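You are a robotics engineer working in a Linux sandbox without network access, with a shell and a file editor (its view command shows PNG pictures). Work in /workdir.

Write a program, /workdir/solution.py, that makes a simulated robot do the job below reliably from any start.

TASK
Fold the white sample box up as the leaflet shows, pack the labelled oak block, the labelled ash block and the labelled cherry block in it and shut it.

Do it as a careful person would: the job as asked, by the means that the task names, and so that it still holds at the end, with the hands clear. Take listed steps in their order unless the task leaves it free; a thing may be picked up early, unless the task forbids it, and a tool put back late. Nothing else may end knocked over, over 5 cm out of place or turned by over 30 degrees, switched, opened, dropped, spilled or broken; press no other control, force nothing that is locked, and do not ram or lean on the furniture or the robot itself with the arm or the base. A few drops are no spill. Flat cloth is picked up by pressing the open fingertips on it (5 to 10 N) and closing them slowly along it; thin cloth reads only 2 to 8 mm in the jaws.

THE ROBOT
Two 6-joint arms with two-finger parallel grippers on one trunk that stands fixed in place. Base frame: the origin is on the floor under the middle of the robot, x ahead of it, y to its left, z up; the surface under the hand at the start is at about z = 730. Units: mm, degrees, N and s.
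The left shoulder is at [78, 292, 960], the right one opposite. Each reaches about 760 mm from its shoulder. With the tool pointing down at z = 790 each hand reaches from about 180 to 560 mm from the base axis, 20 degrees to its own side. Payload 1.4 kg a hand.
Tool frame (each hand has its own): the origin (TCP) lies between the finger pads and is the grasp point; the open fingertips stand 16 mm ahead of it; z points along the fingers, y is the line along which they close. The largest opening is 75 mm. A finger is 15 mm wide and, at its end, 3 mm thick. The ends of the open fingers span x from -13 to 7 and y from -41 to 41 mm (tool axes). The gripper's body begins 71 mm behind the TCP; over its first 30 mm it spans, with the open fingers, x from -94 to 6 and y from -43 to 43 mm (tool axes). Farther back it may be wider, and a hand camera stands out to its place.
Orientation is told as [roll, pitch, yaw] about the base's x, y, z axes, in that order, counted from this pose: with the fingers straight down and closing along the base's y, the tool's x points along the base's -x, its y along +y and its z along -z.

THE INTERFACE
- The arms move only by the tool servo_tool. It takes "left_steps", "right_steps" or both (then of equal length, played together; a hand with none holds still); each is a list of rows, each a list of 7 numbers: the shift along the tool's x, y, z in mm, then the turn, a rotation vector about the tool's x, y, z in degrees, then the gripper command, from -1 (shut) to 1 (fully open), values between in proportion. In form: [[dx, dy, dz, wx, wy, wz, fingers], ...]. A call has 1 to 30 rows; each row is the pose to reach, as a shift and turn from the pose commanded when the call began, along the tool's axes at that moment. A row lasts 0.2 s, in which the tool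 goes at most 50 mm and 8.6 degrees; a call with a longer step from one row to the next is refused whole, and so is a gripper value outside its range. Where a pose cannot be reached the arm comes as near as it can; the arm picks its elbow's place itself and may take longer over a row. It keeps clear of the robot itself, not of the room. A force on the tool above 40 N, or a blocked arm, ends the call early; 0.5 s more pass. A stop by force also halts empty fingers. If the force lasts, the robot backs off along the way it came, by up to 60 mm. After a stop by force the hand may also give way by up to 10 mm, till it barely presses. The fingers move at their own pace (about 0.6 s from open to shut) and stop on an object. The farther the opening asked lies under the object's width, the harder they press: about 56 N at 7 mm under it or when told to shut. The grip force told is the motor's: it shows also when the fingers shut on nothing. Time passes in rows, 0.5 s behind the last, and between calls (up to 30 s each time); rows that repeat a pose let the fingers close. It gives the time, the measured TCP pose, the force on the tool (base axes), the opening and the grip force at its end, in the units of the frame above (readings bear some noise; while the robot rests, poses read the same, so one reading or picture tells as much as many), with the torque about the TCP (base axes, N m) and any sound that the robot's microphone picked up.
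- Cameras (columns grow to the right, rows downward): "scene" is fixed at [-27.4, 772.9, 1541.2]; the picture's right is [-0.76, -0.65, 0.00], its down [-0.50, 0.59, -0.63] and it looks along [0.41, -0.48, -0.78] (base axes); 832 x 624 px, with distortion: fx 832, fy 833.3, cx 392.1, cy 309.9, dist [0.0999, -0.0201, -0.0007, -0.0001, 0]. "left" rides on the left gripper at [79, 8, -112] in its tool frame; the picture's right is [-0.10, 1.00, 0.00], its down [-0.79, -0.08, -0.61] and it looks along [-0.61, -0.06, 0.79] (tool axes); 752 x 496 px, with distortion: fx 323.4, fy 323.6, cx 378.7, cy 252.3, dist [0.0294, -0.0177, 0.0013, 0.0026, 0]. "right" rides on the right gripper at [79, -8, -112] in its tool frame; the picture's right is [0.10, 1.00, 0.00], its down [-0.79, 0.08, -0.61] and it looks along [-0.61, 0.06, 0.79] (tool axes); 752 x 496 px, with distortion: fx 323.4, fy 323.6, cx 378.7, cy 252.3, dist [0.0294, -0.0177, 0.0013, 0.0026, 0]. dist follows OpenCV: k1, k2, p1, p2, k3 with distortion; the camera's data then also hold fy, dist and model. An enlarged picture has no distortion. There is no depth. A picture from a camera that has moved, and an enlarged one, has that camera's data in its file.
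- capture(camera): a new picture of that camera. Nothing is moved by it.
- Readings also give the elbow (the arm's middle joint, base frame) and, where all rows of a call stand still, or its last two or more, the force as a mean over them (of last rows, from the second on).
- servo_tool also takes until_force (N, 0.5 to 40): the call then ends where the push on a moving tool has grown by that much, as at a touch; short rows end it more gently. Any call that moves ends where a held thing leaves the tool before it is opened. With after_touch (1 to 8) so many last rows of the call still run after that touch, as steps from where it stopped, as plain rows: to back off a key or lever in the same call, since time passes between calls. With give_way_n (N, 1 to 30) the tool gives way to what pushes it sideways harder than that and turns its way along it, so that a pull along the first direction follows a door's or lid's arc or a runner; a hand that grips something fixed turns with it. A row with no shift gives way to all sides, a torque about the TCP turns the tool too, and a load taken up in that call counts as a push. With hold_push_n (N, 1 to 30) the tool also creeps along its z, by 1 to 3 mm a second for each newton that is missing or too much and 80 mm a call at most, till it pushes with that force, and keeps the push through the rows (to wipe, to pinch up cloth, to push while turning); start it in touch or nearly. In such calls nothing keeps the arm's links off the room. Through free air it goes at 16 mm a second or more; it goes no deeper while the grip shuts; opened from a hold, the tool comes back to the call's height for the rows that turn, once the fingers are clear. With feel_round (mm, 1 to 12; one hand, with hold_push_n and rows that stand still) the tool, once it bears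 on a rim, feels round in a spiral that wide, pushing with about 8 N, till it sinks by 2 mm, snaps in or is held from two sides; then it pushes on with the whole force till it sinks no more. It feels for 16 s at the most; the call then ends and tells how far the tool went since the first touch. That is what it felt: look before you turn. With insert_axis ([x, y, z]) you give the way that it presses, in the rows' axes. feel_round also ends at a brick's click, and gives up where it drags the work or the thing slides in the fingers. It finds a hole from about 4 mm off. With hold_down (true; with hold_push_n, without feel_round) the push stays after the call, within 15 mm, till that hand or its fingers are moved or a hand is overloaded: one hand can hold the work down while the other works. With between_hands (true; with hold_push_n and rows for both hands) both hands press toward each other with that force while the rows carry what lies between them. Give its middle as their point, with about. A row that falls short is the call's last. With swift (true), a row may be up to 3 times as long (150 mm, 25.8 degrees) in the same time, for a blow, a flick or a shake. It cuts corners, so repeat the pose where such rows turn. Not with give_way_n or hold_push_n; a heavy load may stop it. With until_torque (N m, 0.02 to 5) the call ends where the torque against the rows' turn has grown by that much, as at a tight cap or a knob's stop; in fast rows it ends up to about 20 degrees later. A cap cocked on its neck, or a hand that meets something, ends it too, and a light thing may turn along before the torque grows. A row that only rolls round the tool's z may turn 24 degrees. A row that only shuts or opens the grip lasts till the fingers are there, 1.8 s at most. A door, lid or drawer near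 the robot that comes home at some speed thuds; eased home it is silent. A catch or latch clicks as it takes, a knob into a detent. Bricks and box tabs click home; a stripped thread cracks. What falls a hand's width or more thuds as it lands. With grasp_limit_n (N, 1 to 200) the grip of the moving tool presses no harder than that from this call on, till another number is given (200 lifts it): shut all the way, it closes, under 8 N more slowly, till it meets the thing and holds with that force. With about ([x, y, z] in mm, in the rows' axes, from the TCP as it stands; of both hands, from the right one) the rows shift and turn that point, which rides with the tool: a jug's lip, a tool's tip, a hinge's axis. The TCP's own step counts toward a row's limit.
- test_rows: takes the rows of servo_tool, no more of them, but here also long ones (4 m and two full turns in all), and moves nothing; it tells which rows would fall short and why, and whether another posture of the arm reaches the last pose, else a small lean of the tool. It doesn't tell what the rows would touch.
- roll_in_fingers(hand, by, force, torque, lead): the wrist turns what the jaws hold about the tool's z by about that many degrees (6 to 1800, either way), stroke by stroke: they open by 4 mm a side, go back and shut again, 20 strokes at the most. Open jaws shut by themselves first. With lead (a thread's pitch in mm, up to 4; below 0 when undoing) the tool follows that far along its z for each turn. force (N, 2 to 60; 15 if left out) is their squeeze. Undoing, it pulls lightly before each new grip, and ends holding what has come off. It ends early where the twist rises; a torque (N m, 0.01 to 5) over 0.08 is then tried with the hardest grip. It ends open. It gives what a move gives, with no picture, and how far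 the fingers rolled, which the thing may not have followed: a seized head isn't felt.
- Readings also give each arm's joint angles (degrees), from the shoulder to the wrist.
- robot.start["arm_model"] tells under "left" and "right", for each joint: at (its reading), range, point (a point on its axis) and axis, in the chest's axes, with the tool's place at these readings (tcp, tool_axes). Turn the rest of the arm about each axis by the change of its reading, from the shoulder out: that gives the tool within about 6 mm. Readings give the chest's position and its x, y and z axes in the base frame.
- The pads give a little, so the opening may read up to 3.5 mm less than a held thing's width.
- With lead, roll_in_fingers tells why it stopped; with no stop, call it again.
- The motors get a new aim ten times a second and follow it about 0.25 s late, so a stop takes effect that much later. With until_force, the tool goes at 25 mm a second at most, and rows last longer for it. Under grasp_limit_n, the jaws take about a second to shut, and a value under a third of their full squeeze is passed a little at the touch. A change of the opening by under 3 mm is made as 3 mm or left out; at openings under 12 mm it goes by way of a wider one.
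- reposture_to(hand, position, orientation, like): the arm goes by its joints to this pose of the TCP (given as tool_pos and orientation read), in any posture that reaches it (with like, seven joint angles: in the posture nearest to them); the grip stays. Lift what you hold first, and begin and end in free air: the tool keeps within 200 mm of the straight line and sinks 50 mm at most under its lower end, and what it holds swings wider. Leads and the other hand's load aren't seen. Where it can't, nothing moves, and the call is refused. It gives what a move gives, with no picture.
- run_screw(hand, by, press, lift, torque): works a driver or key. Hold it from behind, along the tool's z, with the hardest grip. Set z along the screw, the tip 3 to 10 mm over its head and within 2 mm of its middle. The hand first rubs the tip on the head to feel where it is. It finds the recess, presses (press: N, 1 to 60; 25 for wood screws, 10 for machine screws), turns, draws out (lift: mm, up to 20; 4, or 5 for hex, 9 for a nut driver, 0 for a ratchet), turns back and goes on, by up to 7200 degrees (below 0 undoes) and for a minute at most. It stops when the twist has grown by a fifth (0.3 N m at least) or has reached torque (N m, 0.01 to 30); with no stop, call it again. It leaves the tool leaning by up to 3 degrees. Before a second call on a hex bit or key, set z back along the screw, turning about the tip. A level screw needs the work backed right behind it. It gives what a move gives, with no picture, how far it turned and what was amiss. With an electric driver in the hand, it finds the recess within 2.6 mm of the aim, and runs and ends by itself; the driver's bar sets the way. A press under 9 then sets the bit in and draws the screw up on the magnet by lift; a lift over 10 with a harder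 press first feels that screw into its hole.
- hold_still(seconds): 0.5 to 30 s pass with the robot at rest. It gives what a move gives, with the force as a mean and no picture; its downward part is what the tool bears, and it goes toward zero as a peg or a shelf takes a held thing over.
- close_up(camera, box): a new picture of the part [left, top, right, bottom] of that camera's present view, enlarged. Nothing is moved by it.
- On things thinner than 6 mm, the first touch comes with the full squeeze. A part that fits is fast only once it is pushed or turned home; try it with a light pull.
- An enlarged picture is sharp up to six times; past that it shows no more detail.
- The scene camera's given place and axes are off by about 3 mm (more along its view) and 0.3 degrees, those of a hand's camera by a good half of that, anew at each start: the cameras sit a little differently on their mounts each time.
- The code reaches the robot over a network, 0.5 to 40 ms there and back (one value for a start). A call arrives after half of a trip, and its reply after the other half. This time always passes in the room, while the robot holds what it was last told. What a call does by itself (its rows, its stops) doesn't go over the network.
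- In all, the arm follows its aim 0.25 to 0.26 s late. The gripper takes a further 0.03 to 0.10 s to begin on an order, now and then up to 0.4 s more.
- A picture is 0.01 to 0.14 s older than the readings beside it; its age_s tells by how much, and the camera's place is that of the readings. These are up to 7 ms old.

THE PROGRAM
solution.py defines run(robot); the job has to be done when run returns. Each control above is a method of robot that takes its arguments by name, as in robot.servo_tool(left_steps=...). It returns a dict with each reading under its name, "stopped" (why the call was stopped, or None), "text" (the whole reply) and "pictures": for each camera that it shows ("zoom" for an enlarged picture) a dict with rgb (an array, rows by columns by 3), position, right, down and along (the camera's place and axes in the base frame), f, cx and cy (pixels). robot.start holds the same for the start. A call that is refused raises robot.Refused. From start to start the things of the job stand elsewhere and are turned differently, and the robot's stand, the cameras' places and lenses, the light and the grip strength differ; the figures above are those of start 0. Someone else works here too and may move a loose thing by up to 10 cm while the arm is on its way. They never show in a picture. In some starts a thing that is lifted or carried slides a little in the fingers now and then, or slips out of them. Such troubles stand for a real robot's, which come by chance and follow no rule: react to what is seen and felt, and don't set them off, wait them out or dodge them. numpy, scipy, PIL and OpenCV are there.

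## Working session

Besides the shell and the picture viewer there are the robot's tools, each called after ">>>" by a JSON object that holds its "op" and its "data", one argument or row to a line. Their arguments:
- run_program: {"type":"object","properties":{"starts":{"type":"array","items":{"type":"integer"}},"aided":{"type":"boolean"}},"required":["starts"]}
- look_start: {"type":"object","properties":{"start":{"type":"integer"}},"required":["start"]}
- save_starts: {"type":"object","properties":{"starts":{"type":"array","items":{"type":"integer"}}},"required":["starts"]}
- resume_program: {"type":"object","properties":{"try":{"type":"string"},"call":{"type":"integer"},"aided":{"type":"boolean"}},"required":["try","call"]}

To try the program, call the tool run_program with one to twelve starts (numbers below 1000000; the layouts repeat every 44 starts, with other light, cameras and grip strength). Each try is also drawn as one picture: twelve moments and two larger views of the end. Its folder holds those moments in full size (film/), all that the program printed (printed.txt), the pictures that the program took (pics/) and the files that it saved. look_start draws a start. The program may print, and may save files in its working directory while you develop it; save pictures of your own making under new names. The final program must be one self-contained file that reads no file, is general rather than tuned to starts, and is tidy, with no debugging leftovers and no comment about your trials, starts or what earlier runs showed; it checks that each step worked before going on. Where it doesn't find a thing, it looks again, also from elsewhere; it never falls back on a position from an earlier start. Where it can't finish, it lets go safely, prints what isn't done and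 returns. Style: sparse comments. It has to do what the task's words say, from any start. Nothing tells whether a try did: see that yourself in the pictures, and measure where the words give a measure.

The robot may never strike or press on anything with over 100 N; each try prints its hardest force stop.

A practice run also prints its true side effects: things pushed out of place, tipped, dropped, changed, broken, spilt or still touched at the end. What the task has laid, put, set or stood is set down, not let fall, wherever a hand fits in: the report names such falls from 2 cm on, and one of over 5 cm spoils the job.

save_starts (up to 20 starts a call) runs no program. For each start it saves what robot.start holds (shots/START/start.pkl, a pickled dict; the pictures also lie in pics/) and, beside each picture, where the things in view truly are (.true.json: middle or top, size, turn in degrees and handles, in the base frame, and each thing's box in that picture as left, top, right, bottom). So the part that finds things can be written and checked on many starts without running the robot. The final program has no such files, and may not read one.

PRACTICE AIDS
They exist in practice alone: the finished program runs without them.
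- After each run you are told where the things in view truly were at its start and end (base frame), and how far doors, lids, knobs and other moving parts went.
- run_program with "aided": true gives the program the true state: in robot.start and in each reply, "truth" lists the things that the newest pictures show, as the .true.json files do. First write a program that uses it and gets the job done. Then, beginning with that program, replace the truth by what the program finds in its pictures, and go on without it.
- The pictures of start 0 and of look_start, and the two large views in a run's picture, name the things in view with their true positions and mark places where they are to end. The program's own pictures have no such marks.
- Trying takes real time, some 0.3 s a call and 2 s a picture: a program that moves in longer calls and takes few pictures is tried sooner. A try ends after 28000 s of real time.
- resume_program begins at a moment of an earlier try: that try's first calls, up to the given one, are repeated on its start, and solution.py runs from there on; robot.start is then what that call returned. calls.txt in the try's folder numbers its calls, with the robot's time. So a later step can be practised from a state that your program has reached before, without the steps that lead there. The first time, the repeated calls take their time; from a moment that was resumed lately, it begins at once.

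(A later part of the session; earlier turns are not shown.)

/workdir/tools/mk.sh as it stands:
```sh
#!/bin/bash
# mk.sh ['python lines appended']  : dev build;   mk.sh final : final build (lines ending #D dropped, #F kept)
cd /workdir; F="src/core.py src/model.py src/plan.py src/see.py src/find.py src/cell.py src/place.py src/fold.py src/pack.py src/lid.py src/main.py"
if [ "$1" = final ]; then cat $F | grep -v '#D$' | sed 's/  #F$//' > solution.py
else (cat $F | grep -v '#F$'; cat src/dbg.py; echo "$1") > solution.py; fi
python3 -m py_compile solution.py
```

```bash
cd /workdir; sleep 60; cat /tmp/bash_jobs.1000/65d8852ba9d9/stdout; for i in 9 23 5 14; do echo L$i; sed -n '/== raising/,/== folding the lid/p' /tmp/fake/$i/log.txt | grep "searched\|DO\|carry\|slide" | cut -c1-200; done
```

```text
L9
168 DO FrontPinch inner left [-15.0, 1.0, 0.0, 33.0] score 12 at [435.  75. -27.]
180 DO Raise front right [15.0, 1.0, 0.0, 14.0] score 24 hold [ 0. 65.] [ 0.4  0.  -0.9] -14.0 at [435.  75. -27.]
208    searched 161 8 (array([420.,  75.]), -36)
208   carry left side- (0, -1, 0) 28 1.0
219 DO Roll front right [40.0, 1.0, -10.0, 12.0] score 8 hold [ 0. 50.] [ 0.  0. -1.] -16.0 hold [-72.  -82.5] [ 0.3 -0.2 -1. ] -28.0 at [420.  75. -36.]
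L23
206 DO FrontPinch inner right [-15.0, 1.0, 0.0, 33.0] score 12 at [405.  50.  -0.]
218 DO Raise front right [-15.0, 1.0, 10.0, 14.0] score 22 hold [ 0. 65.] [ 0.  -0.6 -0.8] -14.0 at [405.  50.  -0.]
246    searched 94 13 (array([405., 100.]), 27)
246   carry left side+ (0, -1, 30) 24 1.0
257 DO Roll front right [-40.0, 1.0, 20.0, 12.0] score 13 hold [ 0. 65.] [ 0.  -0.4 -0.9] -16.0 hold [ 72.  -82.5] [-0.3 -0.2 -0.9] -24.0 at [405. 100.  27.]
L5
169 DO FrontPinch inner right [-15.0, 1.0, 0.0, 33.0] score 12 at [390.  75.   9.]
180 DO Raise front right [0.0, 1.0, 0.0, 14.0] score 23 hold [ 0. 65.] [ 0.  -0.6 -0.8] -14.0 at [390.  75.   9.]
208    searched 34 18 (array([375.,  75.]), 18)
208   carry left side- (0, -1, 0) 28 1.0
219 DO Roll front right [-40.0, 1.0, 20.0, 12.0] score 18 hold [ 0. 65.] [ 0.  -0.7 -0.7] -16.0 hold [ 72.  -82.5] [-0.3 -0.2 -0.9] -25.0 at [375.  75.  18.]
L14
223    searched 104 12 (array([390., 175.]), 0)
223   carry left side+ (0, -1, 0) 27 1.0
234 DO FrontPinch inner left [-15.0, 1.0, 0.0, 33.0] score 12 at [390. 175.  -0.]
246 DO Raise front right [-15.0, 1.0, 10.0, 14.0] score 14 hold [-25.  65.] [ 0.  0. -1.] -14.0 at [390. 175.  -0.]
274    searched 105 12 (array([405., 200.]), 27)
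274   carry left side+ (0, -1, 0) 28 1.0
285 DO Roll front right [-40.0, 1.0, 20.0, 12.0] score 12 hold [ 0. 65.] [ 0.  -0.4 -0.9] -16.0 hold [ 72.  -82.5] [-0.3 -0.2 -0.9] -28.0 at [405. 200.  27.]
```

```bash
cd /workdir; for i in $(seq 50); do [ -f /tmp/bash_jobs.1000/65d8852ba9d9/rc ] && break; sleep 5; done; cat /tmp/bash_jobs.1000/65d8852ba9d9/stdout | cut -c1-200; tools/mk.sh
```

```text
3 OK;5 OK;7 OK;8 OK;9 OK;14 OK;16 OK;19 OK;23 OK;30 OK;35 OK;41 OK;
      3 24.5
     63 26.0
0 DO Pinch side+ left [0.0, -1.0, 0.0, 19.0] score 19 at [356. 238.   0.]
10 DO Pinch side+ left [0.0, -1.0, 0.0, 19.0] score 19 at [356. 238.   0.]
58 DO Pinch side- left [60.0, 1.0, 0.0, 32.0] score 22 at [375. 250.  18.]
70 DO Pinch side- left [60.0, 1.0, 0.0, 32.0] score 22 at [375. 250.  18.]
288 DO Pinch wing+ left [-30.0, -1.0, 0.0, 32.0] score 23 at [390. 150.  27.]
299 DO Pinch wing+ left [-30.0, -1.0, 0.0, 32.0] score 23 at [390. 150.  27.]
335 DO Pinch wing- left [30.0, 1.0, 0.0, 32.0] score 19 at [435. 150.   9.]
345 DO Pinch wing- left [30.0, 1.0, 0.0, 32.0] score 19 at [435. 150.   9.]
366 DO Pinch tuck left [0.0, -1.0, 0.0, 32.0] score 27 at [435. 150.   9.]
377 DO Pinch tuck left [0.0, -1.0, 0.0, 32.0] score 27 at [435. 150.   9.]
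0 DO Pinch side- left [-30.0, 1.0, 0.0, 32.0] score 25 at [422.  60.   0.]
11 DO Pinch side- left [-30.0, 1.0, 0.0, 32.0] score 25 at [422.  60.   0.]
58 DO Pinch side+ left [30.0, -1.0, 0.0, 19.0] score 17 at [390.  75.   9.]
68 DO Pinch side+ left [30.0, -1.0, 0.0, 19.0] score 17 at [390.  75.   9.]
253 DO Pinch wing+ left [-30.0, -1.0, 0.0, 32.0] score 23 at [375.  75.  18.]
264 DO Pinch wing+ left [-30.0, -1.0, 0.0, 32.0] score 23 at [375.  75.  18.]
300 DO Pinch wing- left [-30.0, -1.0, 0.0, 32.0] score 19 at [405.  75.   0.]
310 DO Pinch wing- left [-30.0, -1.0, 0.0, 32.0] score 19 at [405.  75.   0.]
331 DO Pinch tuck left [0.0, -1.0, 0.0, 32.0] score 27 at [405.  75.   0.]
342 DO Pinch tuck left [0.0, -1.0, 0.0, 32.0] score 27 at [405.  75.   0.]
0 DO Pinch side+ left [0.0, -1.0, 0.0, 19.0] score 19 at [324. 151. -16.]
10 DO Pinch side+ left [0.0, -1.0, 0.0, 19.0] score 19 at [324. 151. -16.]
56 DO Pinch side- left [-60.0, -1.0, 0.0, 32.0] score 24 at [360. 250. -27.]
67 DO Pinch side- left [-60.0, -1.0, 0.0, 32.0] score 24 at [360. 250. -27.]
```

>>> {"op": "run_program", "data": {
  "starts": [3,5,8,14,16,19,23,41,10,11,26,34],
  "aided": true
}}

```text
start 3: the program ran to its end; ended at 1905 s after 1146 calls; force stops 1, the hardest at 40 N; side effects: none; picture: runs/089_start3/film.png
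truly, at the start (base frame, mm): white sample box middle [356.0, 238.0, 731.0], turned 0.0 degrees; labelled oak block middle [250.0, -31.0, 751.0], turned 180.0 degrees; white sample box inside top [355.0, 240.0, 733.0], turned 0.0 degrees; labelled ash block middle [250.0, -111.0, 751.0], turned 180.0 degrees; labelled cherry block middle [250.0, -191.0, 751.0], turned 180.0 degrees; order board middle [250.0, -111.0, 736.0], turned 180.0 degrees; white sample box left side middle [235.0, 237.0, 731.0], turned to 0.0 degrees (shut 90.0, open 0.0); white sample box back wall middle [355.0, 349.0, 731.0], turned to -0.0 degrees (shut 90.0, open 0.0); white sample box front wall middle [356.0, 127.0, 731.0], turned to -0.0 degrees (shut 90.0, open 0.0); white sample box inner wall middle [357.0, 73.0, 731.0], turned to 0.0 degrees (shut 90.0, open 0.0); white sample box left back ear middle [234.0, 347.0, 731.0], turned to 0.0 degrees (shut 90.0, open 0.0); white sample box left front ear middle [236.0, 125.0, 731.0], turned to -0.0 degrees (shut 90.0, open 0.0); white sample box wall top middle [357.0, 100.0, 731.0], turned to -0.0 degrees (shut 90.0, open 0.0); white sample box right side middle [476.0, 239.0, 731.0], turned to 0.0 degrees (shut 90.0, open 0.0); white sample box right back ear middle [475.0, 349.0, 731.0], turned to 0.0 degrees (shut 90.0, open 0.0); white sample box right front ear middle [477.0, 127.0, 731.0], turned to -0.0 degrees (shut 90.0, open 0.0)
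truly, at the end (base frame, mm): white sample box middle [368.0, 132.0, 731.0], turned -13.0 degrees; white sample box left back ear middle [319.0, 228.0, 756.0], turned to 92.0 degrees (shut 90.0, open 0.0); white sample box back wall middle [388.0, 216.0, 756.0], turned to 90.5 degrees (shut 90.0, open 0.0); white sample box lid middle [369.0, 136.0, 776.0], turned to 92.2 degrees (shut 90.0, open 0.0); white sample box left lid wing middle [278.0, 155.0, 757.0], turned to 87.8 degrees (shut 90.0, open 0.0); white sample box left side middle [274.0, 153.0, 756.0], turned to 89.6 degrees (shut 90.0, open 0.0); order board middle [250.0, -111.0, 736.0], turned 180.0 degrees; white sample box right lid wing middle [459.0, 113.0, 757.0], turned to 87.8 degrees (shut 90.0, open 0.0); box leaflet middle [675.0, 310.0, 863.0], turned -92.0 degrees; white sample box right side middle [462.0, 110.0, 756.0], turned to 89.5 degrees (shut 90.0, open 0.0); white sample box wall top middle [349.0, 50.0, 780.0], turned to 85.8 degrees (shut 90.0, open 0.0); white sample box lid flap middle [352.0, 62.0, 753.0], turned to 102.6 degrees (shut 90.0, open 0.0); white sample box inner wall middle [350.0, 54.0, 756.0], turned to 93.3 degrees (shut 90.0, open 0.0); white sample box front wall middle [349.0, 47.0, 756.0], turned to 89.4 degrees (shut 90.0, open 0.0)
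truly, parts that move: white sample box left side turns from 90 (shut) to 0 (open) degrees: 0 at the start, 0 to 141.3 on the way, 89.6 at the end; white sample box back wall turns from 90 (shut) to 0 (open) degrees: -0 at the start, -1.5 to 90.6 on the way, 90.5 at the end; white sample box front wall turns from 90 (shut) to 0 (open) degrees: -0 at the start, -2.8 to 91.5 on the way, 89.4 at the end; white sample box inner wall turns from 90 (shut) to 0 (open) degrees: 0 at the start, 0 to 122.8 on the way, 93.3 at the end; white sample box left back ear turns from 90 (shut) to 0 (open) degrees: 0 at the start, -11.2 to 164.3 on the way, 92 at the end; white sample box left front ear turns from 90 (shut) to 0 (open) degrees: -0 at the start, -10.9 to 131.6 on the way, 89.6 at the end; white sample box wall top turns from 90 (shut) to 0 (open) degrees: -0 at the start, -0.2 to 90.5 on the way, 85.8 at the end; white sample box right side turns from 90 (shut) to 0 (open) degrees: 0 at the start, 0 to 143.1 on the way, 89.5 at the end
The box is folded, packed and shut.

start 5: the program ran to its end; ended at 2232 s after 1346 calls; force stops 1, the hardest at 43 N; side effects: sample board was pushed out of place; picture: runs/089_start5/film.png
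truly, at the start (base frame, mm): white sample box middle [422.0, 60.0, 731.0], turned 0.0 degrees; labelled oak block middle [519.0, -283.0, 751.0], turned -100.0 degrees; white sample box inside top [422.0, 61.0, 733.0], turned 0.0 degrees; labelled ash block middle [597.0, -298.0, 751.0], turned -100.0 degrees; labelled cherry block middle [676.0, -312.0, 751.0], turned -100.0 degrees; white sample box left side middle [301.0, 59.0, 731.0], turned to 0.0 degrees (shut 90.0, open 0.0); white sample box left front ear middle [302.0, -54.0, 731.0], turned to -0.0 degrees (shut 90.0, open 0.0); white sample box left back ear middle [300.0, 169.0, 731.0], turned to 0.0 degrees (shut 90.0, open 0.0); white sample box front wall middle [423.0, -51.0, 731.0], turned to -0.0 degrees (shut 90.0, open 0.0); white sample box wall top middle [423.0, -79.0, 731.0], turned to -0.0 degrees (shut 90.0, open 0.0); white sample box back wall middle [421.0, 170.0, 731.0], turned to -0.0 degrees (shut 90.0, open 0.0); white sample box inner wall middle [423.0, -105.0, 731.0], turned to -0.0 degrees (shut 90.0, open 0.0); white sample box left lid wing middle [309.0, 278.0, 731.0], turned to 0.0 degrees (shut 90.0, open 0.0); white sample box right side middle [542.0, 61.0, 731.0], turned to 0.0 degrees (shut 90.0, open 0.0); white sample box lid middle [420.0, 276.0, 731.0], turned to 0.0 degrees (shut 90.0, open 0.0); white sample box right front ear middle [543.0, -52.0, 731.0], turned to -0.0 degrees (shut 90.0, open 0.0)
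truly, at the end (base frame, mm): white sample box middle [382.0, 172.0, 731.0], turned -17.0 degrees; labelled oak block middle [435.0, 160.0, 742.0], turned -107.0 degrees; white sample box inside top [383.0, 174.0, 733.0], turned -17.0 degrees; labelled ash block middle [338.0, 199.0, 742.0], turned -107.0 degrees; labelled cherry block middle [384.0, 174.0, 742.0], turned -107.0 degrees; white sample box lid flap middle [451.0, 400.0, 866.0], turned to 82.3 degrees (shut 90.0, open 0.0); white sample box left lid wing middle [333.0, 382.0, 802.0], turned to 33.4 degrees (shut 90.0, open 0.0); white sample box lid middle [438.0, 356.0, 793.0], turned to 40.5 degrees (shut 90.0, open 0.0); white sample box left back ear middle [339.0, 270.0, 756.0], turned to 92.9 degrees (shut 90.0, open 0.0); white sample box right lid wing middle [541.0, 321.0, 801.0], turned to 26.3 degrees (shut 90.0, open 0.0); white sample box back wall middle [414.0, 278.0, 733.0], turned to 4.5 degrees (shut 90.0, open 0.0); white sample box left side middle [289.0, 200.0, 756.0], turned to 89.3 degrees (shut 90.0, open 0.0); white sample box right back ear middle [473.0, 232.0, 756.0], turned to 88.5 degrees (shut 90.0, open 0.0); order board middle [537.0, -284.0, 736.0], turned -103.0 degrees; white sample box wall top middle [358.0, 92.0, 780.0], turned to 84.2 degrees (shut 90.0, open 0.0); white sample box right side middle [475.0, 144.0, 756.0], turned to 89.0 degrees (shut 90.0, open 0.0)
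truly, parts that move: white sample box left side turns from 90 (shut) to 0 (open) degrees: 0 at the start, 0 to 140.1 on the way, 89.3 at the end; white sample box left front ear turns from 90 (shut) to 0 (open) degrees: -0 at the start, -8.2 to 131 on the way, 89.6 at the end; white sample box left back ear turns from 90 (shut) to 0 (open) degrees: 0 at the start, -8.5 to 164.4 on the way, 92.9 at the end; white sample box front wall turns from 90 (shut) to 0 (open) degrees: -0 at the start, -0.2 to 91.7 on the way, 89.4 at the end; white sample box wall top turns from 90 (shut) to 0 (open) degrees: -0 at the start, -1.5 to 92.6 on the way, 84.2 at the end; white sample box back wall turns from 90 (shut) to 0 (open) degrees: -0 at the start, -1.4 to 24.6 on the way, 4.5 at the end; white sample box inner wall turns from 90 (shut) to 0 (open) degrees: -0 at the start, -0 to 110.6 on the way, 94.9 at the end; white sample box left lid wing turns from 90 (shut) to 0 (open) degrees: 0 at the start, 0 to 104.8 on the way, 33.4 at the end
Not done: shutting the lid (the box is not to be seen).

start 8: the program ran to its end; ended at 1786 s after 1027 calls; force stops 0; side effects: none; picture: runs/089_start8/film.png
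truly, at the start (base frame, mm): white sample box middle [311.0, 240.0, 731.0], turned 4.0 degrees; labelled oak block middle [283.0, -43.0, 751.0], turned -160.0 degrees; white sample box inside top [311.0, 242.0, 733.0], turned 4.0 degrees; labelled ash block middle [309.0, -119.0, 751.0], turned -160.0 degrees; labelled cherry block middle [336.0, -194.0, 751.0], turned -160.0 degrees; order board middle [309.0, -119.0, 736.0], turned -160.0 degrees; white sample box inner wall middle [322.0, 75.0, 731.0], turned to -0.0 degrees (shut 90.0, open 0.0); white sample box front wall middle [318.0, 129.0, 731.0], turned to -0.0 degrees (shut 90.0, open 0.0); white sample box wall top middle [320.0, 102.0, 731.0], turned to -0.0 degrees (shut 90.0, open 0.0); white sample box left front ear middle [198.0, 120.0, 731.0], turned to -0.0 degrees (shut 90.0, open 0.0); white sample box left side middle [190.0, 232.0, 731.0], turned to 0.0 degrees (shut 90.0, open 0.0); white sample box right front ear middle [439.0, 136.0, 731.0], turned to -0.0 degrees (shut 90.0, open 0.0); white sample box right side middle [431.0, 248.0, 731.0], turned to 0.0 degrees (shut 90.0, open 0.0); white sample box back wall middle [304.0, 350.0, 731.0], turned to -0.0 degrees (shut 90.0, open 0.0); white sample box left back ear middle [183.0, 342.0, 731.0], turned to 0.0 degrees (shut 90.0, open 0.0); white sample box right back ear middle [424.0, 358.0, 731.0], turned to 0.0 degrees (shut 90.0, open 0.0)
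truly, at the end (base frame, mm): white sample box middle [319.0, 110.0, 731.0], turned -2.0 degrees; labelled oak block middle [329.0, 117.0, 742.0], turned -92.0 degrees; white sample box inside top [319.0, 112.0, 733.0], turned -2.0 degrees; labelled ash block middle [268.0, 100.0, 742.0], turned -91.0 degrees; labelled cherry block middle [379.0, 103.0, 742.0], turned -93.0 degrees; white sample box lid flap middle [330.0, 367.0, 850.0], turned to 101.4 degrees (shut 90.0, open 0.0); white sample box lid middle [327.0, 309.0, 795.0], turned to -1.1 degrees (shut 90.0, open 0.0); white sample box right lid wing middle [429.0, 300.0, 811.0], turned to 59.2 degrees (shut 90.0, open 0.0); white sample box left lid wing middle [225.0, 309.0, 810.0], turned to 56.1 degrees (shut 90.0, open 0.0); white sample box back wall middle [324.0, 217.0, 744.0], turned to 30.2 degrees (shut 90.0, open 0.0); white sample box right back ear middle [392.0, 190.0, 755.0], turned to 90.6 degrees (shut 90.0, open 0.0); white sample box left back ear middle [252.0, 194.0, 756.0], turned to 94.3 degrees (shut 90.0, open 0.0); order board middle [309.0, -120.0, 736.0], turned -161.0 degrees; white sample box right side middle [416.0, 106.0, 756.0], turned to 90.1 degrees (shut 90.0, open 0.0); white sample box left side middle [222.0, 114.0, 756.0], turned to 88.9 degrees (shut 90.0, open 0.0); box leaflet middle [663.0, 255.0, 863.0], turned -95.0 degrees
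truly, parts that move: white sample box inner wall turns from 90 (shut) to 0 (open) degrees: -0 at the start, -8 to 125.6 on the way, 99.4 at the end; white sample box front wall turns from 90 (shut) to 0 (open) degrees: -0 at the start, -2.2 to 95.6 on the way, 89.5 at the end; white sample box wall top turns from 90 (shut) to 0 (open) degrees: -0 at the start, -3.3 to 81 on the way, 79.6 at the end; white sample box left front ear turns from 90 (shut) to 0 (open) degrees: -0 at the start, -11.2 to 131.5 on the way, 89.6 at the end; white sample box left side turns from 90 (shut) to 0 (open) degrees: 0 at the start, 0 to 141.4 on the way, 88.9 at the end; white sample box right front ear turns from 90 (shut) to 0 (open) degrees: -0 at the start, -14 to 128.1 on the way, 89.6 at the end; white sample box right side turns from 90 (shut) to 0 (open) degrees: 0 at the start, 0 to 142.7 on the way, 90.1 at the end; white sample box back wall turns from 90 (shut) to 0 (open) degrees: -0 at the start, -1.4 to 80.7 on the way, 30.2 at the end
Not done: shutting the lid (the box is not to be seen).

start 14: the program ran to its end; ended at 2095 s after 1215 calls; force stops 0; side effects: none; picture: runs/089_start14/film.png
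truly, at the start (base frame, mm): white sample box middle [465.0, 184.0, 731.0], turned -15.0 degrees; labelled oak block middle [567.0, -89.0, 751.0], turned 105.0 degrees; white sample box inside top [465.0, 185.0, 733.0], turned -15.0 degrees; labelled ash block middle [490.0, -110.0, 751.0], turned 105.0 degrees; labelled cherry block middle [413.0, -131.0, 751.0], turned 105.0 degrees; white sample box left side middle [348.0, 215.0, 731.0], turned to 0.0 degrees (shut 90.0, open 0.0); white sample box left front ear middle [319.0, 107.0, 731.0], turned to -0.0 degrees (shut 90.0, open 0.0); white sample box left back ear middle [377.0, 322.0, 731.0], turned to 0.0 degrees (shut 90.0, open 0.0); white sample box front wall middle [436.0, 77.0, 731.0], turned to -0.0 degrees (shut 90.0, open 0.0); white sample box wall top middle [429.0, 50.0, 731.0], turned to -0.0 degrees (shut 90.0, open 0.0); white sample box back wall middle [494.0, 291.0, 731.0], turned to -0.0 degrees (shut 90.0, open 0.0); white sample box inner wall middle [422.0, 24.0, 731.0], turned to 0.0 degrees (shut 90.0, open 0.0); order board middle [490.0, -110.0, 736.0], turned 105.0 degrees; white sample box left lid wing middle [415.0, 424.0, 731.0], turned to 0.0 degrees (shut 90.0, open 0.0); white sample box right side middle [581.0, 152.0, 731.0], turned to 0.0 degrees (shut 90.0, open 0.0); white sample box right front ear middle [552.0, 44.0, 731.0], turned to -0.0 degrees (shut 90.0, open 0.0)
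truly, at the end (base frame, mm): white sample box middle [397.0, 112.0, 731.0], turned -18.0 degrees; white sample box left back ear middle [356.0, 210.0, 756.0], turned to 94.4 degrees (shut 90.0, open 0.0); white sample box back wall middle [424.0, 194.0, 756.0], turned to 90.5 degrees (shut 90.0, open 0.0); white sample box left lid wing middle [310.0, 142.0, 757.0], turned to 87.8 degrees (shut 90.0, open 0.0); white sample box left side middle [305.0, 141.0, 756.0], turned to 89.7 degrees (shut 90.0, open 0.0); white sample box lid middle [399.0, 116.0, 776.0], turned to 92.2 degrees (shut 90.0, open 0.0); order board middle [490.0, -110.0, 736.0], turned 105.0 degrees; white sample box left front ear middle [308.0, 53.0, 756.0], turned to 89.6 degrees (shut 90.0, open 0.0); white sample box wall top middle [372.0, 32.0, 780.0], turned to 75.0 degrees (shut 90.0, open 0.0); white sample box right lid wing middle [486.0, 86.0, 757.0], turned to 87.8 degrees (shut 90.0, open 0.0); white sample box right side middle [490.0, 83.0, 756.0], turned to 89.5 degrees (shut 90.0, open 0.0); white sample box inner wall middle [373.0, 36.0, 758.0], turned to 103.8 degrees (shut 90.0, open 0.0)
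truly, parts that move: white sample box left side turns from 90 (shut) to 0 (open) degrees: 0 at the start, 0 to 140.1 on the way, 89.7 at the end; white sample box left front ear turns from 90 (shut) to 0 (open) degrees: -0 at the start, -8.4 to 131.5 on the way, 89.6 at the end; white sample box left back ear turns from 90 (shut) to 0 (open) degrees: 0 at the start, -8.6 to 163.7 on the way, 94.4 at the end; white sample box front wall turns from 90 (shut) to 0 (open) degrees: -0 at the start, -2.1 to 101.8 on the way, 89.6 at the end; white sample box wall top turns from 90 (shut) to 0 (open) degrees: -0 at the start, -6.4 to 80.4 on the way, 75 at the end; white sample box back wall turns from 90 (shut) to 0 (open) degrees: -0 at the start, -1.2 to 90.7 on the way, 90.5 at the end; white sample box inner wall turns from 90 (shut) to 0 (open) degrees: 0 at the start, -21.3 to 122 on the way, 103.8 at the end; white sample box left lid wing turns from 90 (shut) to 0 (open) degrees: 0 at the start, 0 to 110.9 on the way, 87.8 at the end
The box is folded, packed and shut.

start 16: the program ran to its end; ended at 2481 s after 1509 calls; force stops 2, the hardest at 58 N; side effects: none; picture: runs/089_start16/film.png
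truly, at the start (base frame, mm): white sample box middle [502.0, 134.0, 731.0], turned 4.0 degrees; labelled oak block middle [493.0, -286.0, 751.0], turned -83.0 degrees; white sample box inside top [502.0, 135.0, 733.0], turned 4.0 degrees; labelled ash block middle [572.0, -276.0, 751.0], turned -83.0 degrees; labelled cherry block middle [652.0, -266.0, 751.0], turned -83.0 degrees; white sample box left side middle [381.0, 125.0, 731.0], turned to 0.0 degrees (shut 90.0, open 0.0); white sample box left front ear middle [390.0, 13.0, 731.0], turned to -0.0 degrees (shut 90.0, open 0.0); white sample box left back ear middle [374.0, 235.0, 731.0], turned to 0.0 degrees (shut 90.0, open 0.0); white sample box front wall middle [510.0, 23.0, 731.0], turned to -0.0 degrees (shut 90.0, open 0.0); white sample box wall top middle [512.0, -4.0, 731.0], turned to -0.0 degrees (shut 90.0, open 0.0); white sample box back wall middle [494.0, 244.0, 731.0], turned to -0.0 degrees (shut 90.0, open 0.0); white sample box inner wall middle [514.0, -31.0, 731.0], turned to -0.0 degrees (shut 90.0, open 0.0); white sample box left lid wing middle [376.0, 344.0, 731.0], turned to 0.0 degrees (shut 90.0, open 0.0); white sample box lid middle [486.0, 349.0, 731.0], turned to 0.0 degrees (shut 90.0, open 0.0); white sample box right side middle [622.0, 142.0, 731.0], turned to 0.0 degrees (shut 90.0, open 0.0); white sample box right front ear middle [630.0, 30.0, 731.0], turned to -0.0 degrees (shut 90.0, open 0.0)
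truly, at the end (base frame, mm): white sample box middle [385.0, 195.0, 731.0], turned -10.0 degrees; labelled oak block middle [439.0, 190.0, 742.0], turned 81.0 degrees; white sample box inside top [385.0, 197.0, 733.0], turned -10.0 degrees; labelled ash block middle [340.0, 205.0, 742.0], turned 82.0 degrees; labelled cherry block middle [387.0, 200.0, 742.0], turned 82.0 degrees; white sample box lid flap middle [408.0, 329.0, 900.0], turned to 98.5 degrees (shut 90.0, open 0.0); white sample box left lid wing middle [302.0, 345.0, 824.0], turned to 37.2 degrees (shut 90.0, open 0.0); white sample box lid middle [409.0, 338.0, 820.0], turned to 74.0 degrees (shut 90.0, open 0.0); white sample box right lid wing middle [515.0, 312.0, 824.0], turned to 27.3 degrees (shut 90.0, open 0.0); white sample box left back ear middle [331.0, 288.0, 755.0], turned to 92.1 degrees (shut 90.0, open 0.0); white sample box back wall middle [403.0, 304.0, 735.0], turned to 8.5 degrees (shut 90.0, open 0.0); white sample box left side middle [290.0, 211.0, 756.0], turned to 91.1 degrees (shut 90.0, open 0.0); white sample box right back ear middle [469.0, 271.0, 755.0], turned to 78.3 degrees (shut 90.0, open 0.0); white sample box wall top middle [371.0, 113.0, 780.0], turned to 80.5 degrees (shut 90.0, open 0.0); white sample box right side middle [480.0, 179.0, 756.0], turned to 90.3 degrees (shut 90.0, open 0.0); white sample box inner wall middle [372.0, 117.0, 757.0], turned to 98.5 degrees (shut 90.0, open 0.0)
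truly, parts that move: white sample box left side turns from 90 (shut) to 0 (open) degrees: 0 at the start, 0 to 140.9 on the way, 91.1 at the end; white sample box left front ear turns from 90 (shut) to 0 (open) degrees: -0 at the start, -10.1 to 131.3 on the way, 89.6 at the end; white sample box left back ear turns from 90 (shut) to 0 (open) degrees: 0 at the start, -10.4 to 164.3 on the way, 92.1 at the end; white sample box front wall turns from 90 (shut) to 0 (open) degrees: -0 at the start, -1.9 to 92.7 on the way, 89.5 at the end; white sample box wall top turns from 90 (shut) to 0 (open) degrees: -0 at the start, -2 to 90.3 on the way, 80.5 at the end; white sample box back wall turns from 90 (shut) to 0 (open) degrees: -0 at the start, -1.4 to 25.6 on the way, 8.5 at the end; white sample box inner wall turns from 90 (shut) to 0 (open) degrees: -0 at the start, -0 to 110.5 on the way, 98.5 at the end; white sample box left lid wing turns from 90 (shut) to 0 (open) degrees: 0 at the start, 0 to 108.2 on the way, 37.2 at the end
Not done: shutting the lid (the lid stays ajar).

start 19: the program ran to its end; ended at 1785 s after 1084 calls; force stops 0; side effects: none; picture: runs/089_start19/film.png
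truly, at the start (base frame, mm): white sample box middle [326.0, 117.0, 731.0], turned 36.0 degrees; labelled oak block middle [386.0, -337.0, 751.0], turned -17.0 degrees; white sample box inside top [325.0, 118.0, 733.0], turned 36.0 degrees; labelled ash block middle [409.0, -261.0, 751.0], turned -17.0 degrees; labelled cherry block middle [433.0, -184.0, 751.0], turned -17.0 degrees; white sample box front wall middle [391.0, 27.0, 731.0], turned to -0.0 degrees (shut 90.0, open 0.0); white sample box wall top middle [407.0, 5.0, 731.0], turned to -0.0 degrees (shut 90.0, open 0.0); white sample box left side middle [228.0, 46.0, 731.0], turned to 0.0 degrees (shut 90.0, open 0.0); white sample box left front ear middle [294.0, -45.0, 731.0], turned to -0.0 degrees (shut 90.0, open 0.0); white sample box inner wall middle [423.0, -17.0, 731.0], turned to -0.0 degrees (shut 90.0, open 0.0); white sample box right side middle [424.0, 188.0, 731.0], turned to 0.0 degrees (shut 90.0, open 0.0); white sample box back wall middle [261.0, 207.0, 731.0], turned to -0.0 degrees (shut 90.0, open 0.0); white sample box right front ear middle [489.0, 97.0, 731.0], turned to -0.0 degrees (shut 90.0, open 0.0); white sample box left back ear middle [164.0, 135.0, 731.0], turned to 0.0 degrees (shut 90.0, open 0.0); white sample box right back ear middle [359.0, 277.0, 731.0], turned to 0.0 degrees (shut 90.0, open 0.0); order board middle [409.0, -261.0, 736.0], turned -17.0 degrees
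truly, at the end (base frame, mm): white sample box middle [389.0, 95.0, 731.0], turned -8.0 degrees; white sample box inside top [389.0, 97.0, 733.0], turned -8.0 degrees; order board middle [409.0, -261.0, 736.0], turned -17.0 degrees; white sample box left back ear middle [331.0, 187.0, 756.0], turned to 92.0 degrees (shut 90.0, open 0.0); white sample box back wall middle [401.0, 181.0, 756.0], turned to 90.5 degrees (shut 90.0, open 0.0); white sample box right back ear middle [469.0, 168.0, 756.0], turned to 90.0 degrees (shut 90.0, open 0.0); white sample box lid middle [389.0, 100.0, 776.0], turned to 92.2 degrees (shut 90.0, open 0.0); white sample box left lid wing middle [297.0, 111.0, 757.0], turned to 87.8 degrees (shut 90.0, open 0.0); white sample box left side middle [293.0, 109.0, 756.0], turned to 89.6 degrees (shut 90.0, open 0.0); white sample box right lid wing middle [481.0, 85.0, 757.0], turned to 87.8 degrees (shut 90.0, open 0.0); white sample box right side middle [484.0, 82.0, 756.0], turned to 89.5 degrees (shut 90.0, open 0.0); box leaflet middle [672.0, 199.0, 863.0], turned -86.0 degrees; white sample box wall top middle [377.0, 13.0, 781.0], turned to 73.6 degrees (shut 90.0, open 0.0)
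truly, parts that move: white sample box front wall turns from 90 (shut) to 0 (open) degrees: -0 at the start, -4.3 to 91.5 on the way, 89.7 at the end; white sample box wall top turns from 90 (shut) to 0 (open) degrees: -0 at the start, -4.2 to 80.2 on the way, 73.6 at the end; white sample box left side turns from 90 (shut) to 0 (open) degrees: 0 at the start, 0 to 141.2 on the way, 89.6 at the end; white sample box left front ear turns from 90 (shut) to 0 (open) degrees: -0 at the start, -10.6 to 131.2 on the way, 89.6 at the end; white sample box inner wall turns from 90 (shut) to 0 (open) degrees: -0 at the start, -0 to 122.8 on the way, 105.2 at the end; white sample box right side turns from 90 (shut) to 0 (open) degrees: 0 at the start, 0 to 142.2 on the way, 89.5 at the end; white sample box back wall turns from 90 (shut) to 0 (open) degrees: -0 at the start, -1.1 to 90.6 on the way, 90.5 at the end; white sample box right front ear turns from 90 (shut) to 0 (open) degrees: -0 at the start, -12.8 to 131.5 on the way, 89.6 at the end
The box is folded, packed and shut.

start 23: the program ran to its end; ended at 1887 s after 1136 calls; force stops 0; side effects: none; picture: runs/089_start23/film.png
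truly, at the start (base frame, mm): white sample box middle [525.0, 127.0, 731.0], turned 18.0 degrees; labelled oak block middle [407.0, -281.0, 751.0], turned -68.0 degrees; white sample box inside top [525.0, 129.0, 733.0], turned 18.0 degrees; labelled ash block middle [482.0, -251.0, 751.0], turned -68.0 degrees; labelled cherry block middle [556.0, -221.0, 751.0], turned -68.0 degrees; white sample box left side middle [411.0, 89.0, 731.0], turned to 0.0 degrees (shut 90.0, open 0.0); white sample box left back ear middle [376.0, 194.0, 731.0], turned to 0.0 degrees (shut 90.0, open 0.0); order board middle [482.0, -251.0, 736.0], turned -68.0 degrees; white sample box left front ear middle [446.0, -18.0, 731.0], turned to -0.0 degrees (shut 90.0, open 0.0); white sample box left lid wing middle [351.0, 300.0, 731.0], turned to 0.0 degrees (shut 90.0, open 0.0); white sample box back wall middle [490.0, 232.0, 731.0], turned to -0.0 degrees (shut 90.0, open 0.0); white sample box front wall middle [560.0, 22.0, 731.0], turned to -0.0 degrees (shut 90.0, open 0.0); white sample box wall top middle [569.0, -4.0, 731.0], turned to -0.0 degrees (shut 90.0, open 0.0); white sample box lid middle [457.0, 332.0, 731.0], turned to 0.0 degrees (shut 90.0, open 0.0); white sample box inner wall middle [577.0, -30.0, 731.0], turned to -0.0 degrees (shut 90.0, open 0.0); white sample box right side middle [640.0, 165.0, 731.0], turned to 0.0 degrees (shut 90.0, open 0.0)
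truly, at the end (base frame, mm): order board middle [482.0, -251.0, 736.0], turned -68.0 degrees; white sample box back wall middle [445.0, 180.0, 756.0], turned to 90.5 degrees (shut 90.0, open 0.0); white sample box left lid wing middle [333.0, 125.0, 757.0], turned to 87.8 degrees (shut 90.0, open 0.0); white sample box left side middle [328.0, 124.0, 756.0], turned to 89.6 degrees (shut 90.0, open 0.0); white sample box lid middle [422.0, 101.0, 776.0], turned to 92.2 degrees (shut 90.0, open 0.0); white sample box wall top middle [397.0, 17.0, 780.0], turned to 76.6 degrees (shut 90.0, open 0.0)
truly, parts that move: white sample box left side turns from 90 (shut) to 0 (open) degrees: 0 at the start, 0 to 140 on the way, 89.6 at the end; white sample box left back ear turns from 90 (shut) to 0 (open) degrees: 0 at the start, -8.5 to 164.7 on the way, 93.3 at the end; white sample box left front ear turns from 90 (shut) to 0 (open) degrees: -0 at the start, -8.2 to 131.6 on the way, 89.6 at the end; white sample box left lid wing turns from 90 (shut) to 0 (open) degrees: 0 at the start, 0 to 113.9 on the way, 87.8 at the end; white sample box back wall turns from 90 (shut) to 0 (open) degrees: -0 at the start, -1.1 to 90.6 on the way, 90.5 at the end; white sample box front wall turns from 90 (shut) to 0 (open) degrees: -0 at the start, -4.8 to 91.7 on the way, 89.6 at the end; white sample box wall top turns from 90 (shut) to 0 (open) degrees: -0 at the start, -2.9 to 82.2 on the way, 76.6 at the end; white sample box lid turns from 90 (shut) to 0 (open) degrees: 0 at the start, -0.5 to 92.2 on the way, 92.2 at the end
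The box is folded, packed and shut.

start 41: the program ran to its end; ended at 1737 s after 1041 calls; force stops 0; side effects: sample board was pushed out of place; picture: runs/089_start41/film.png
truly, at the start (base frame, mm): white sample box middle [458.0, 119.0, 731.0], turned 7.0 degrees; labelled oak block middle [520.0, -187.0, 751.0], turned -61.0 degrees; white sample box inside top [458.0, 121.0, 733.0], turned 7.0 degrees; labelled ash block middle [590.0, -148.0, 751.0], turned -61.0 degrees; labelled cherry block middle [660.0, -110.0, 751.0], turned -61.0 degrees; white sample box left side middle [338.0, 103.0, 731.0], turned to 0.0 degrees (shut 90.0, open 0.0); white sample box left back ear middle [324.0, 213.0, 731.0], turned to 0.0 degrees (shut 90.0, open 0.0); white sample box left front ear middle [353.0, -8.0, 731.0], turned to -0.0 degrees (shut 90.0, open 0.0); white sample box back wall middle [443.0, 229.0, 731.0], turned to -0.0 degrees (shut 90.0, open 0.0); white sample box front wall middle [472.0, 9.0, 731.0], turned to -0.0 degrees (shut 90.0, open 0.0); white sample box left lid wing middle [320.0, 322.0, 731.0], turned to 0.0 degrees (shut 90.0, open 0.0); white sample box wall top middle [476.0, -18.0, 731.0], turned to -0.0 degrees (shut 90.0, open 0.0); white sample box inner wall middle [479.0, -45.0, 731.0], turned to 0.0 degrees (shut 90.0, open 0.0); white sample box lid middle [430.0, 333.0, 731.0], turned to 0.0 degrees (shut 90.0, open 0.0); white sample box right side middle [577.0, 135.0, 731.0], turned to 0.0 degrees (shut 90.0, open 0.0); white sample box right back ear middle [563.0, 244.0, 731.0], turned to 0.0 degrees (shut 90.0, open 0.0)
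truly, at the end (base frame, mm): white sample box middle [409.0, 76.0, 731.0], turned -10.0 degrees; labelled oak block middle [460.0, 72.0, 742.0], turned 79.0 degrees; white sample box left back ear middle [355.0, 169.0, 755.0], turned to 92.8 degrees (shut 90.0, open 0.0); white sample box back wall middle [424.0, 161.0, 756.0], turned to 90.5 degrees (shut 90.0, open 0.0); white sample box left lid wing middle [318.0, 92.0, 783.0], turned to 87.8 degrees (shut 90.0, open 0.0); white sample box lid middle [411.0, 83.0, 800.0], turned to 74.6 degrees (shut 90.0, open 0.0); white sample box left side middle [314.0, 93.0, 756.0], turned to 90.0 degrees (shut 90.0, open 0.0); order board middle [534.0, -172.0, 736.0], turned -63.0 degrees; white sample box right lid wing middle [501.0, 60.0, 783.0], turned to 87.3 degrees (shut 90.0, open 0.0); white sample box lid flap middle [397.0, 5.0, 802.0], turned to 101.5 degrees (shut 90.0, open 0.0); white sample box wall top middle [395.0, -6.0, 780.0], turned to 90.2 degrees (shut 90.0, open 0.0)
truly, parts that move: white sample box left side turns from 90 (shut) to 0 (open) degrees: 0 at the start, 0 to 140.5 on the way, 90 at the end; white sample box left back ear turns from 90 (shut) to 0 (open) degrees: 0 at the start, -9.4 to 164.8 on the way, 92.8 at the end; white sample box left front ear turns from 90 (shut) to 0 (open) degrees: -0 at the start, -9.1 to 131.2 on the way, 89.6 at the end; white sample box back wall turns from 90 (shut) to 0 (open) degrees: -0 at the start, -1.3 to 90.6 on the way, 90.5 at the end; white sample box front wall turns from 90 (shut) to 0 (open) degrees: -0 at the start, -0.7 to 91.7 on the way, 89.4 at the end; white sample box left lid wing turns from 90 (shut) to 0 (open) degrees: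 0 at the start, 0 to 124.8 on the way, 87.8 at the end; white sample box wall top turns from 90 (shut) to 0 (open) degrees: -0 at the start, -2.1 to 97.1 on the way, 90.2 at the end; white sample box inner wall turns from 90 (shut) to 0 (open) degrees: 0 at the start, 0 to 109.1 on the way, 88.9 at the end
Not done: shutting the lid (the box is not to be seen).

start 10: the program ran to its end; ended at 1651 s after 989 calls; force stops 0; side effects: none; picture: runs/089_start10/film.png
truly, at the start (base frame, mm): white sample box middle [338.0, 111.0, 731.0], turned 10.0 degrees; labelled oak block middle [480.0, -332.0, 751.0], turned -15.0 degrees; white sample box inside top [338.0, 112.0, 733.0], turned 10.0 degrees; labelled ash block middle [500.0, -255.0, 751.0], turned -15.0 degrees; labelled cherry block middle [521.0, -177.0, 751.0], turned -15.0 degrees; white sample box left side middle [219.0, 91.0, 731.0], turned to 0.0 degrees (shut 90.0, open 0.0); white sample box left front ear middle [238.0, -20.0, 731.0], turned to -0.0 degrees (shut 90.0, open 0.0); white sample box front wall middle [357.0, 2.0, 731.0], turned to -0.0 degrees (shut 90.0, open 0.0); white sample box wall top middle [361.0, -25.0, 731.0], turned to -0.0 degrees (shut 90.0, open 0.0); white sample box inner wall middle [366.0, -52.0, 731.0], turned to 0.0 degrees (shut 90.0, open 0.0); white sample box left back ear middle [201.0, 199.0, 731.0], turned to 0.0 degrees (shut 90.0, open 0.0); white sample box back wall middle [320.0, 220.0, 731.0], turned to -0.0 degrees (shut 90.0, open 0.0); white sample box right side middle [457.0, 131.0, 731.0], turned to 0.0 degrees (shut 90.0, open 0.0); white sample box right front ear middle [476.0, 20.0, 731.0], turned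 to -0.0 degrees (shut 90.0, open 0.0); white sample box right back ear middle [439.0, 239.0, 731.0], turned to 0.0 degrees (shut 90.0, open 0.0); white sample box left lid wing middle [193.0, 309.0, 731.0], turned to 0.0 degrees (shut 90.0, open 0.0)
truly, at the end (base frame, mm): white sample box middle [392.0, 85.0, 731.0], turned -10.0 degrees; white sample box left back ear middle [337.0, 177.0, 756.0], turned to 93.0 degrees (shut 90.0, open 0.0); white sample box back wall middle [406.0, 170.0, 756.0], turned to 90.5 degrees (shut 90.0, open 0.0); order board middle [500.0, -255.0, 736.0], turned -15.0 degrees; white sample box lid middle [393.0, 89.0, 776.0], turned to 92.2 degrees (shut 90.0, open 0.0); white sample box left lid wing middle [301.0, 103.0, 757.0], turned to 87.8 degrees (shut 90.0, open 0.0); white sample box left side middle [297.0, 101.0, 756.0], turned to 89.6 degrees (shut 90.0, open 0.0); white sample box right lid wing middle [484.0, 71.0, 757.0], turned to 87.8 degrees (shut 90.0, open 0.0)
truly, parts that move: white sample box left side turns from 90 (shut) to 0 (open) degrees: 0 at the start, 0 to 140.7 on the way, 89.6 at the end; white sample box left front ear turns from 90 (shut) to 0 (open) degrees: -0 at the start, -9.7 to 130.9 on the way, 89.6 at the end; white sample box front wall turns from 90 (shut) to 0 (open) degrees: -0 at the start, -0.5 to 91.7 on the way, 89.6 at the end; white sample box wall top turns from 90 (shut) to 0 (open) degrees: -0 at the start, -4.5 to 82.7 on the way, 77.1 at the end; white sample box inner wall turns from 90 (shut) to 0 (open) degrees: 0 at the start, 0 to 110.4 on the way, 101.8 at the end; white sample box left back ear turns from 90 (shut) to 0 (open) degrees: 0 at the start, -10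 to 164.4 on the way, 93 at the end; white sample box back wall turns from 90 (shut) to 0 (open) degrees: -0 at the start, -1.4 to 90.6 on the way, 90.5 at the end; white sample box right side turns from 90 (shut) to 0 (open) degrees: 0 at the start, 0 to 143.5 on the way, 89.5 at the end
The box is folded, packed and shut.

start 11: the program ran to its end; ended at 1533 s after 979 calls; force stops 0; side effects: none; picture: runs/089_start11/film.png
truly, at the start (base frame, mm): white sample box middle [392.0, 182.0, 731.0], turned -3.0 degrees; labelled oak block middle [292.0, -133.0, 751.0], turned -157.0 degrees; white sample box inside top [392.0, 184.0, 733.0], turned -3.0 degrees; labelled ash block middle [323.0, -207.0, 751.0], turned -157.0 degrees; labelled cherry block middle [354.0, -280.0, 751.0], turned -157.0 degrees; white sample box left side middle [271.0, 189.0, 731.0], turned to 0.0 degrees (shut 90.0, open 0.0); white sample box front wall middle [385.0, 72.0, 731.0], turned to -0.0 degrees (shut 90.0, open 0.0); white sample box back wall middle [398.0, 293.0, 731.0], turned to -0.0 degrees (shut 90.0, open 0.0); white sample box wall top middle [384.0, 44.0, 731.0], turned to -0.0 degrees (shut 90.0, open 0.0); white sample box left front ear middle [265.0, 77.0, 731.0], turned to -0.0 degrees (shut 90.0, open 0.0); white sample box left back ear middle [278.0, 299.0, 731.0], turned to 0.0 degrees (shut 90.0, open 0.0); white sample box right side middle [512.0, 175.0, 731.0], turned to 0.0 degrees (shut 90.0, open 0.0); white sample box inner wall middle [382.0, 18.0, 731.0], turned to 0.0 degrees (shut 90.0, open 0.0); order board middle [323.0, -207.0, 736.0], turned -157.0 degrees; white sample box right front ear middle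 [506.0, 63.0, 731.0], turned to -0.0 degrees (shut 90.0, open 0.0); white sample box right back ear middle [518.0, 286.0, 731.0], turned to 0.0 degrees (shut 90.0, open 0.0)
truly, at the end (base frame, mm): white sample box middle [321.0, 101.0, 732.0], turned 19.0 degrees; labelled oak block middle [292.0, -133.0, 751.0], turned -157.0 degrees; white sample box inside top [321.0, 102.0, 733.0], turned 19.0 degrees; labelled ash block middle [323.0, -207.0, 751.0], turned -157.0 degrees; labelled cherry block middle [354.0, -280.0, 751.0], turned -157.0 degrees; white sample box right lid wing middle [354.0, 344.0, 732.0], turned to 0.5 degrees (shut 90.0, open 0.0); white sample box right back ear middle [367.0, 205.0, 762.0], turned to 89.7 degrees (shut 90.0, open 0.0); white sample box lid middle [250.0, 305.0, 731.0], turned to 0.0 degrees (shut 90.0, open 0.0); white sample box lid flap middle [217.0, 400.0, 732.0], turned to 0.0 degrees (shut 90.0, open 0.0); order board middle [323.0, -207.0, 736.0], turned -157.0 degrees; white sample box back wall middle [285.0, 205.0, 732.0], turned to -0.0 degrees (shut 90.0, open 0.0); white sample box left back ear middle [221.0, 152.0, 763.0], turned to 93.4 degrees (shut 90.0, open 0.0); white sample box left lid wing middle [145.0, 272.0, 732.0], turned to 0.3 degrees (shut 90.0, open 0.0); white sample box right side middle [419.0, 135.0, 755.0], turned to 73.2 degrees (shut 90.0, open 0.0); green t-shirt middle [545.0, 255.0, 693.0], its own corners (two of the hem, then the upper outer ends) [[178.0, 6.0, 693.0], [178.0, 504.0, 693.0], [728.0, 617.0, 692.0], [727.0, -107.0, 692.0]], the middle of its top edge [858.0, 255.0, 693.0], 100% lying open; white sample box inner wall middle [370.0, -39.0, 767.0], turned to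 48.7 degrees (shut 90.0, open 0.0)
truly, parts that move: white sample box left side turns from 90 (shut) to 0 (open) degrees: 0 at the start, 0 to 140.5 on the way, 71.7 at the end; white sample box front wall turns from 90 (shut) to 0 (open) degrees: -0 at the start, -0.9 to 93.9 on the way, 13.9 at the end; white sample box back wall turns from 90 (shut) to 0 (open) degrees: -0 at the start, -1.4 to 0.7 on the way, -0 at the end; white sample box wall top turns from 90 (shut) to 0 (open) degrees: -0 at the start, -3.8 to 21.8 on the way, 6.3 at the end; white sample box left front ear turns from 90 (shut) to 0 (open) degrees: -0 at the start, -9.1 to 131.2 on the way, 75.2 at the end; white sample box left back ear turns from 90 (shut) to 0 (open) degrees: 0 at the start, -9.4 to 163.3 on the way, 93.4 at the end; white sample box right side turns from 90 (shut) to 0 (open) degrees: 0 at the start, 0 to 142.7 on the way, 73.2 at the end; white sample box inner wall turns from 90 (shut) to 0 (open) degrees: 0 at the start, -3.9 to 131.9 on the way, 48.7 at the end
Not done: locking the front wall, folding the lid's flaps, packing the blocks, shutting the lid (the front wall keeps springing back).

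start 26: the program ran to its end; ended at 1849 s after 1082 calls; force stops 0; side effects: none; picture: runs/089_start26/film.png
truly, at the start (base frame, mm): white sample box middle [493.0, 233.0, 731.0], turned -5.0 degrees; labelled oak block middle [675.0, -79.0, 751.0], turned 159.0 degrees; white sample box inside top [493.0, 235.0, 733.0], turned -5.0 degrees; labelled ash block middle [647.0, -154.0, 751.0], turned 159.0 degrees; labelled cherry block middle [619.0, -228.0, 751.0], turned 159.0 degrees; white sample box left side middle [372.0, 244.0, 731.0], turned to 0.0 degrees (shut 90.0, open 0.0); white sample box left front ear middle [362.0, 133.0, 731.0], turned to -0.0 degrees (shut 90.0, open 0.0); white sample box left back ear middle [383.0, 354.0, 731.0], turned to 0.0 degrees (shut 90.0, open 0.0); white sample box front wall middle [482.0, 123.0, 731.0], turned to -0.0 degrees (shut 90.0, open 0.0); white sample box wall top middle [479.0, 95.0, 731.0], turned to -0.0 degrees (shut 90.0, open 0.0); white sample box inner wall middle [477.0, 69.0, 731.0], turned to -0.0 degrees (shut 90.0, open 0.0); white sample box back wall middle [503.0, 343.0, 731.0], turned to -0.0 degrees (shut 90.0, open 0.0); white sample box left lid wing middle [403.0, 462.0, 731.0], turned to 0.0 degrees (shut 90.0, open 0.0); white sample box right side middle [613.0, 222.0, 731.0], turned to 0.0 degrees (shut 90.0, open 0.0); white sample box right front ear middle [602.0, 110.0, 731.0], turned to -0.0 degrees (shut 90.0, open 0.0); white sample box lid middle [513.0, 448.0, 731.0], turned to 0.0 degrees (shut 90.0, open 0.0)
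truly, at the end (base frame, mm): white sample box middle [381.0, 110.0, 731.0], turned -12.0 degrees; white sample box left back ear middle [329.0, 204.0, 756.0], turned to 94.4 degrees (shut 90.0, open 0.0); white sample box back wall middle [399.0, 195.0, 756.0], turned to 90.5 degrees (shut 90.0, open 0.0); white sample box lid middle [382.0, 115.0, 776.0], turned to 92.2 degrees (shut 90.0, open 0.0); white sample box left lid wing middle [291.0, 132.0, 757.0], turned to 87.8 degrees (shut 90.0, open 0.0); white sample box left side middle [286.0, 131.0, 756.0], turned to 89.7 degrees (shut 90.0, open 0.0); white sample box right lid wing middle [472.0, 93.0, 757.0], turned to 87.8 degrees (shut 90.0, open 0.0); white sample box right side middle [475.0, 90.0, 756.0], turned to 89.5 degrees (shut 90.0, open 0.0); white sample box wall top middle [363.0, 29.0, 780.0], turned to 75.8 degrees (shut 90.0, open 0.0)
truly, parts that move: white sample box left side turns from 90 (shut) to 0 (open) degrees: 0 at the start, 0 to 140.9 on the way, 89.7 at the end; white sample box left front ear turns from 90 (shut) to 0 (open) degrees: -0 at the start, -10 to 131.4 on the way, 89.6 at the end; white sample box left back ear turns from 90 (shut) to 0 (open) degrees: 0 at the start, -10.2 to 163.6 on the way, 94.4 at the end; white sample box front wall turns from 90 (shut) to 0 (open) degrees: -0 at the start, -3.3 to 96.4 on the way, 89.6 at the end; white sample box wall top turns from 90 (shut) to 0 (open) degrees: -0 at the start, -1.7 to 81.6 on the way, 75.8 at the end; white sample box inner wall turns from 90 (shut) to 0 (open) degrees: -0 at the start, -10.3 to 122.6 on the way, 103.1 at the end; white sample box back wall turns from 90 (shut) to 0 (open) degrees: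 -0 at the start, -1.2 to 90.6 on the way, 90.5 at the end; white sample box left lid wing turns from 90 (shut) to 0 (open) degrees: 0 at the start, 0 to 110.2 on the way, 87.8 at the end
The box is folded, packed and shut.

start 34: the program ran to its end; ended at 1813 s after 1042 calls; force stops 0; side effects: none; picture: runs/089_start34/film.png
truly, at the start (base frame, mm): white sample box middle [367.0, 235.0, 731.0], turned -1.0 degrees; labelled oak block middle [445.0, -156.0, 751.0], turned -92.0 degrees; white sample box inside top [367.0, 237.0, 733.0], turned -1.0 degrees; labelled ash block middle [525.0, -159.0, 751.0], turned -92.0 degrees; labelled cherry block middle [605.0, -161.0, 751.0], turned -92.0 degrees; white sample box back wall middle [370.0, 346.0, 731.0], turned to -0.0 degrees (shut 90.0, open 0.0); white sample box right side middle [488.0, 232.0, 731.0], turned to 0.0 degrees (shut 90.0, open 0.0); white sample box front wall middle [364.0, 125.0, 731.0], turned to -0.0 degrees (shut 90.0, open 0.0); white sample box left side middle [246.0, 238.0, 731.0], turned to 0.0 degrees (shut 90.0, open 0.0); white sample box wall top middle [363.0, 97.0, 731.0], turned to -0.0 degrees (shut 90.0, open 0.0); white sample box right back ear middle [490.0, 342.0, 731.0], turned to 0.0 degrees (shut 90.0, open 0.0); white sample box right front ear middle [485.0, 120.0, 731.0], turned to -0.0 degrees (shut 90.0, open 0.0); white sample box left back ear middle [249.0, 349.0, 731.0], turned to 0.0 degrees (shut 90.0, open 0.0); white sample box inner wall middle [363.0, 70.0, 731.0], turned to 0.0 degrees (shut 90.0, open 0.0); white sample box left front ear middle [244.0, 126.0, 731.0], turned to -0.0 degrees (shut 90.0, open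 0.0); white sample box lid middle [373.0, 452.0, 731.0], turned to 0.0 degrees (shut 90.0, open 0.0)
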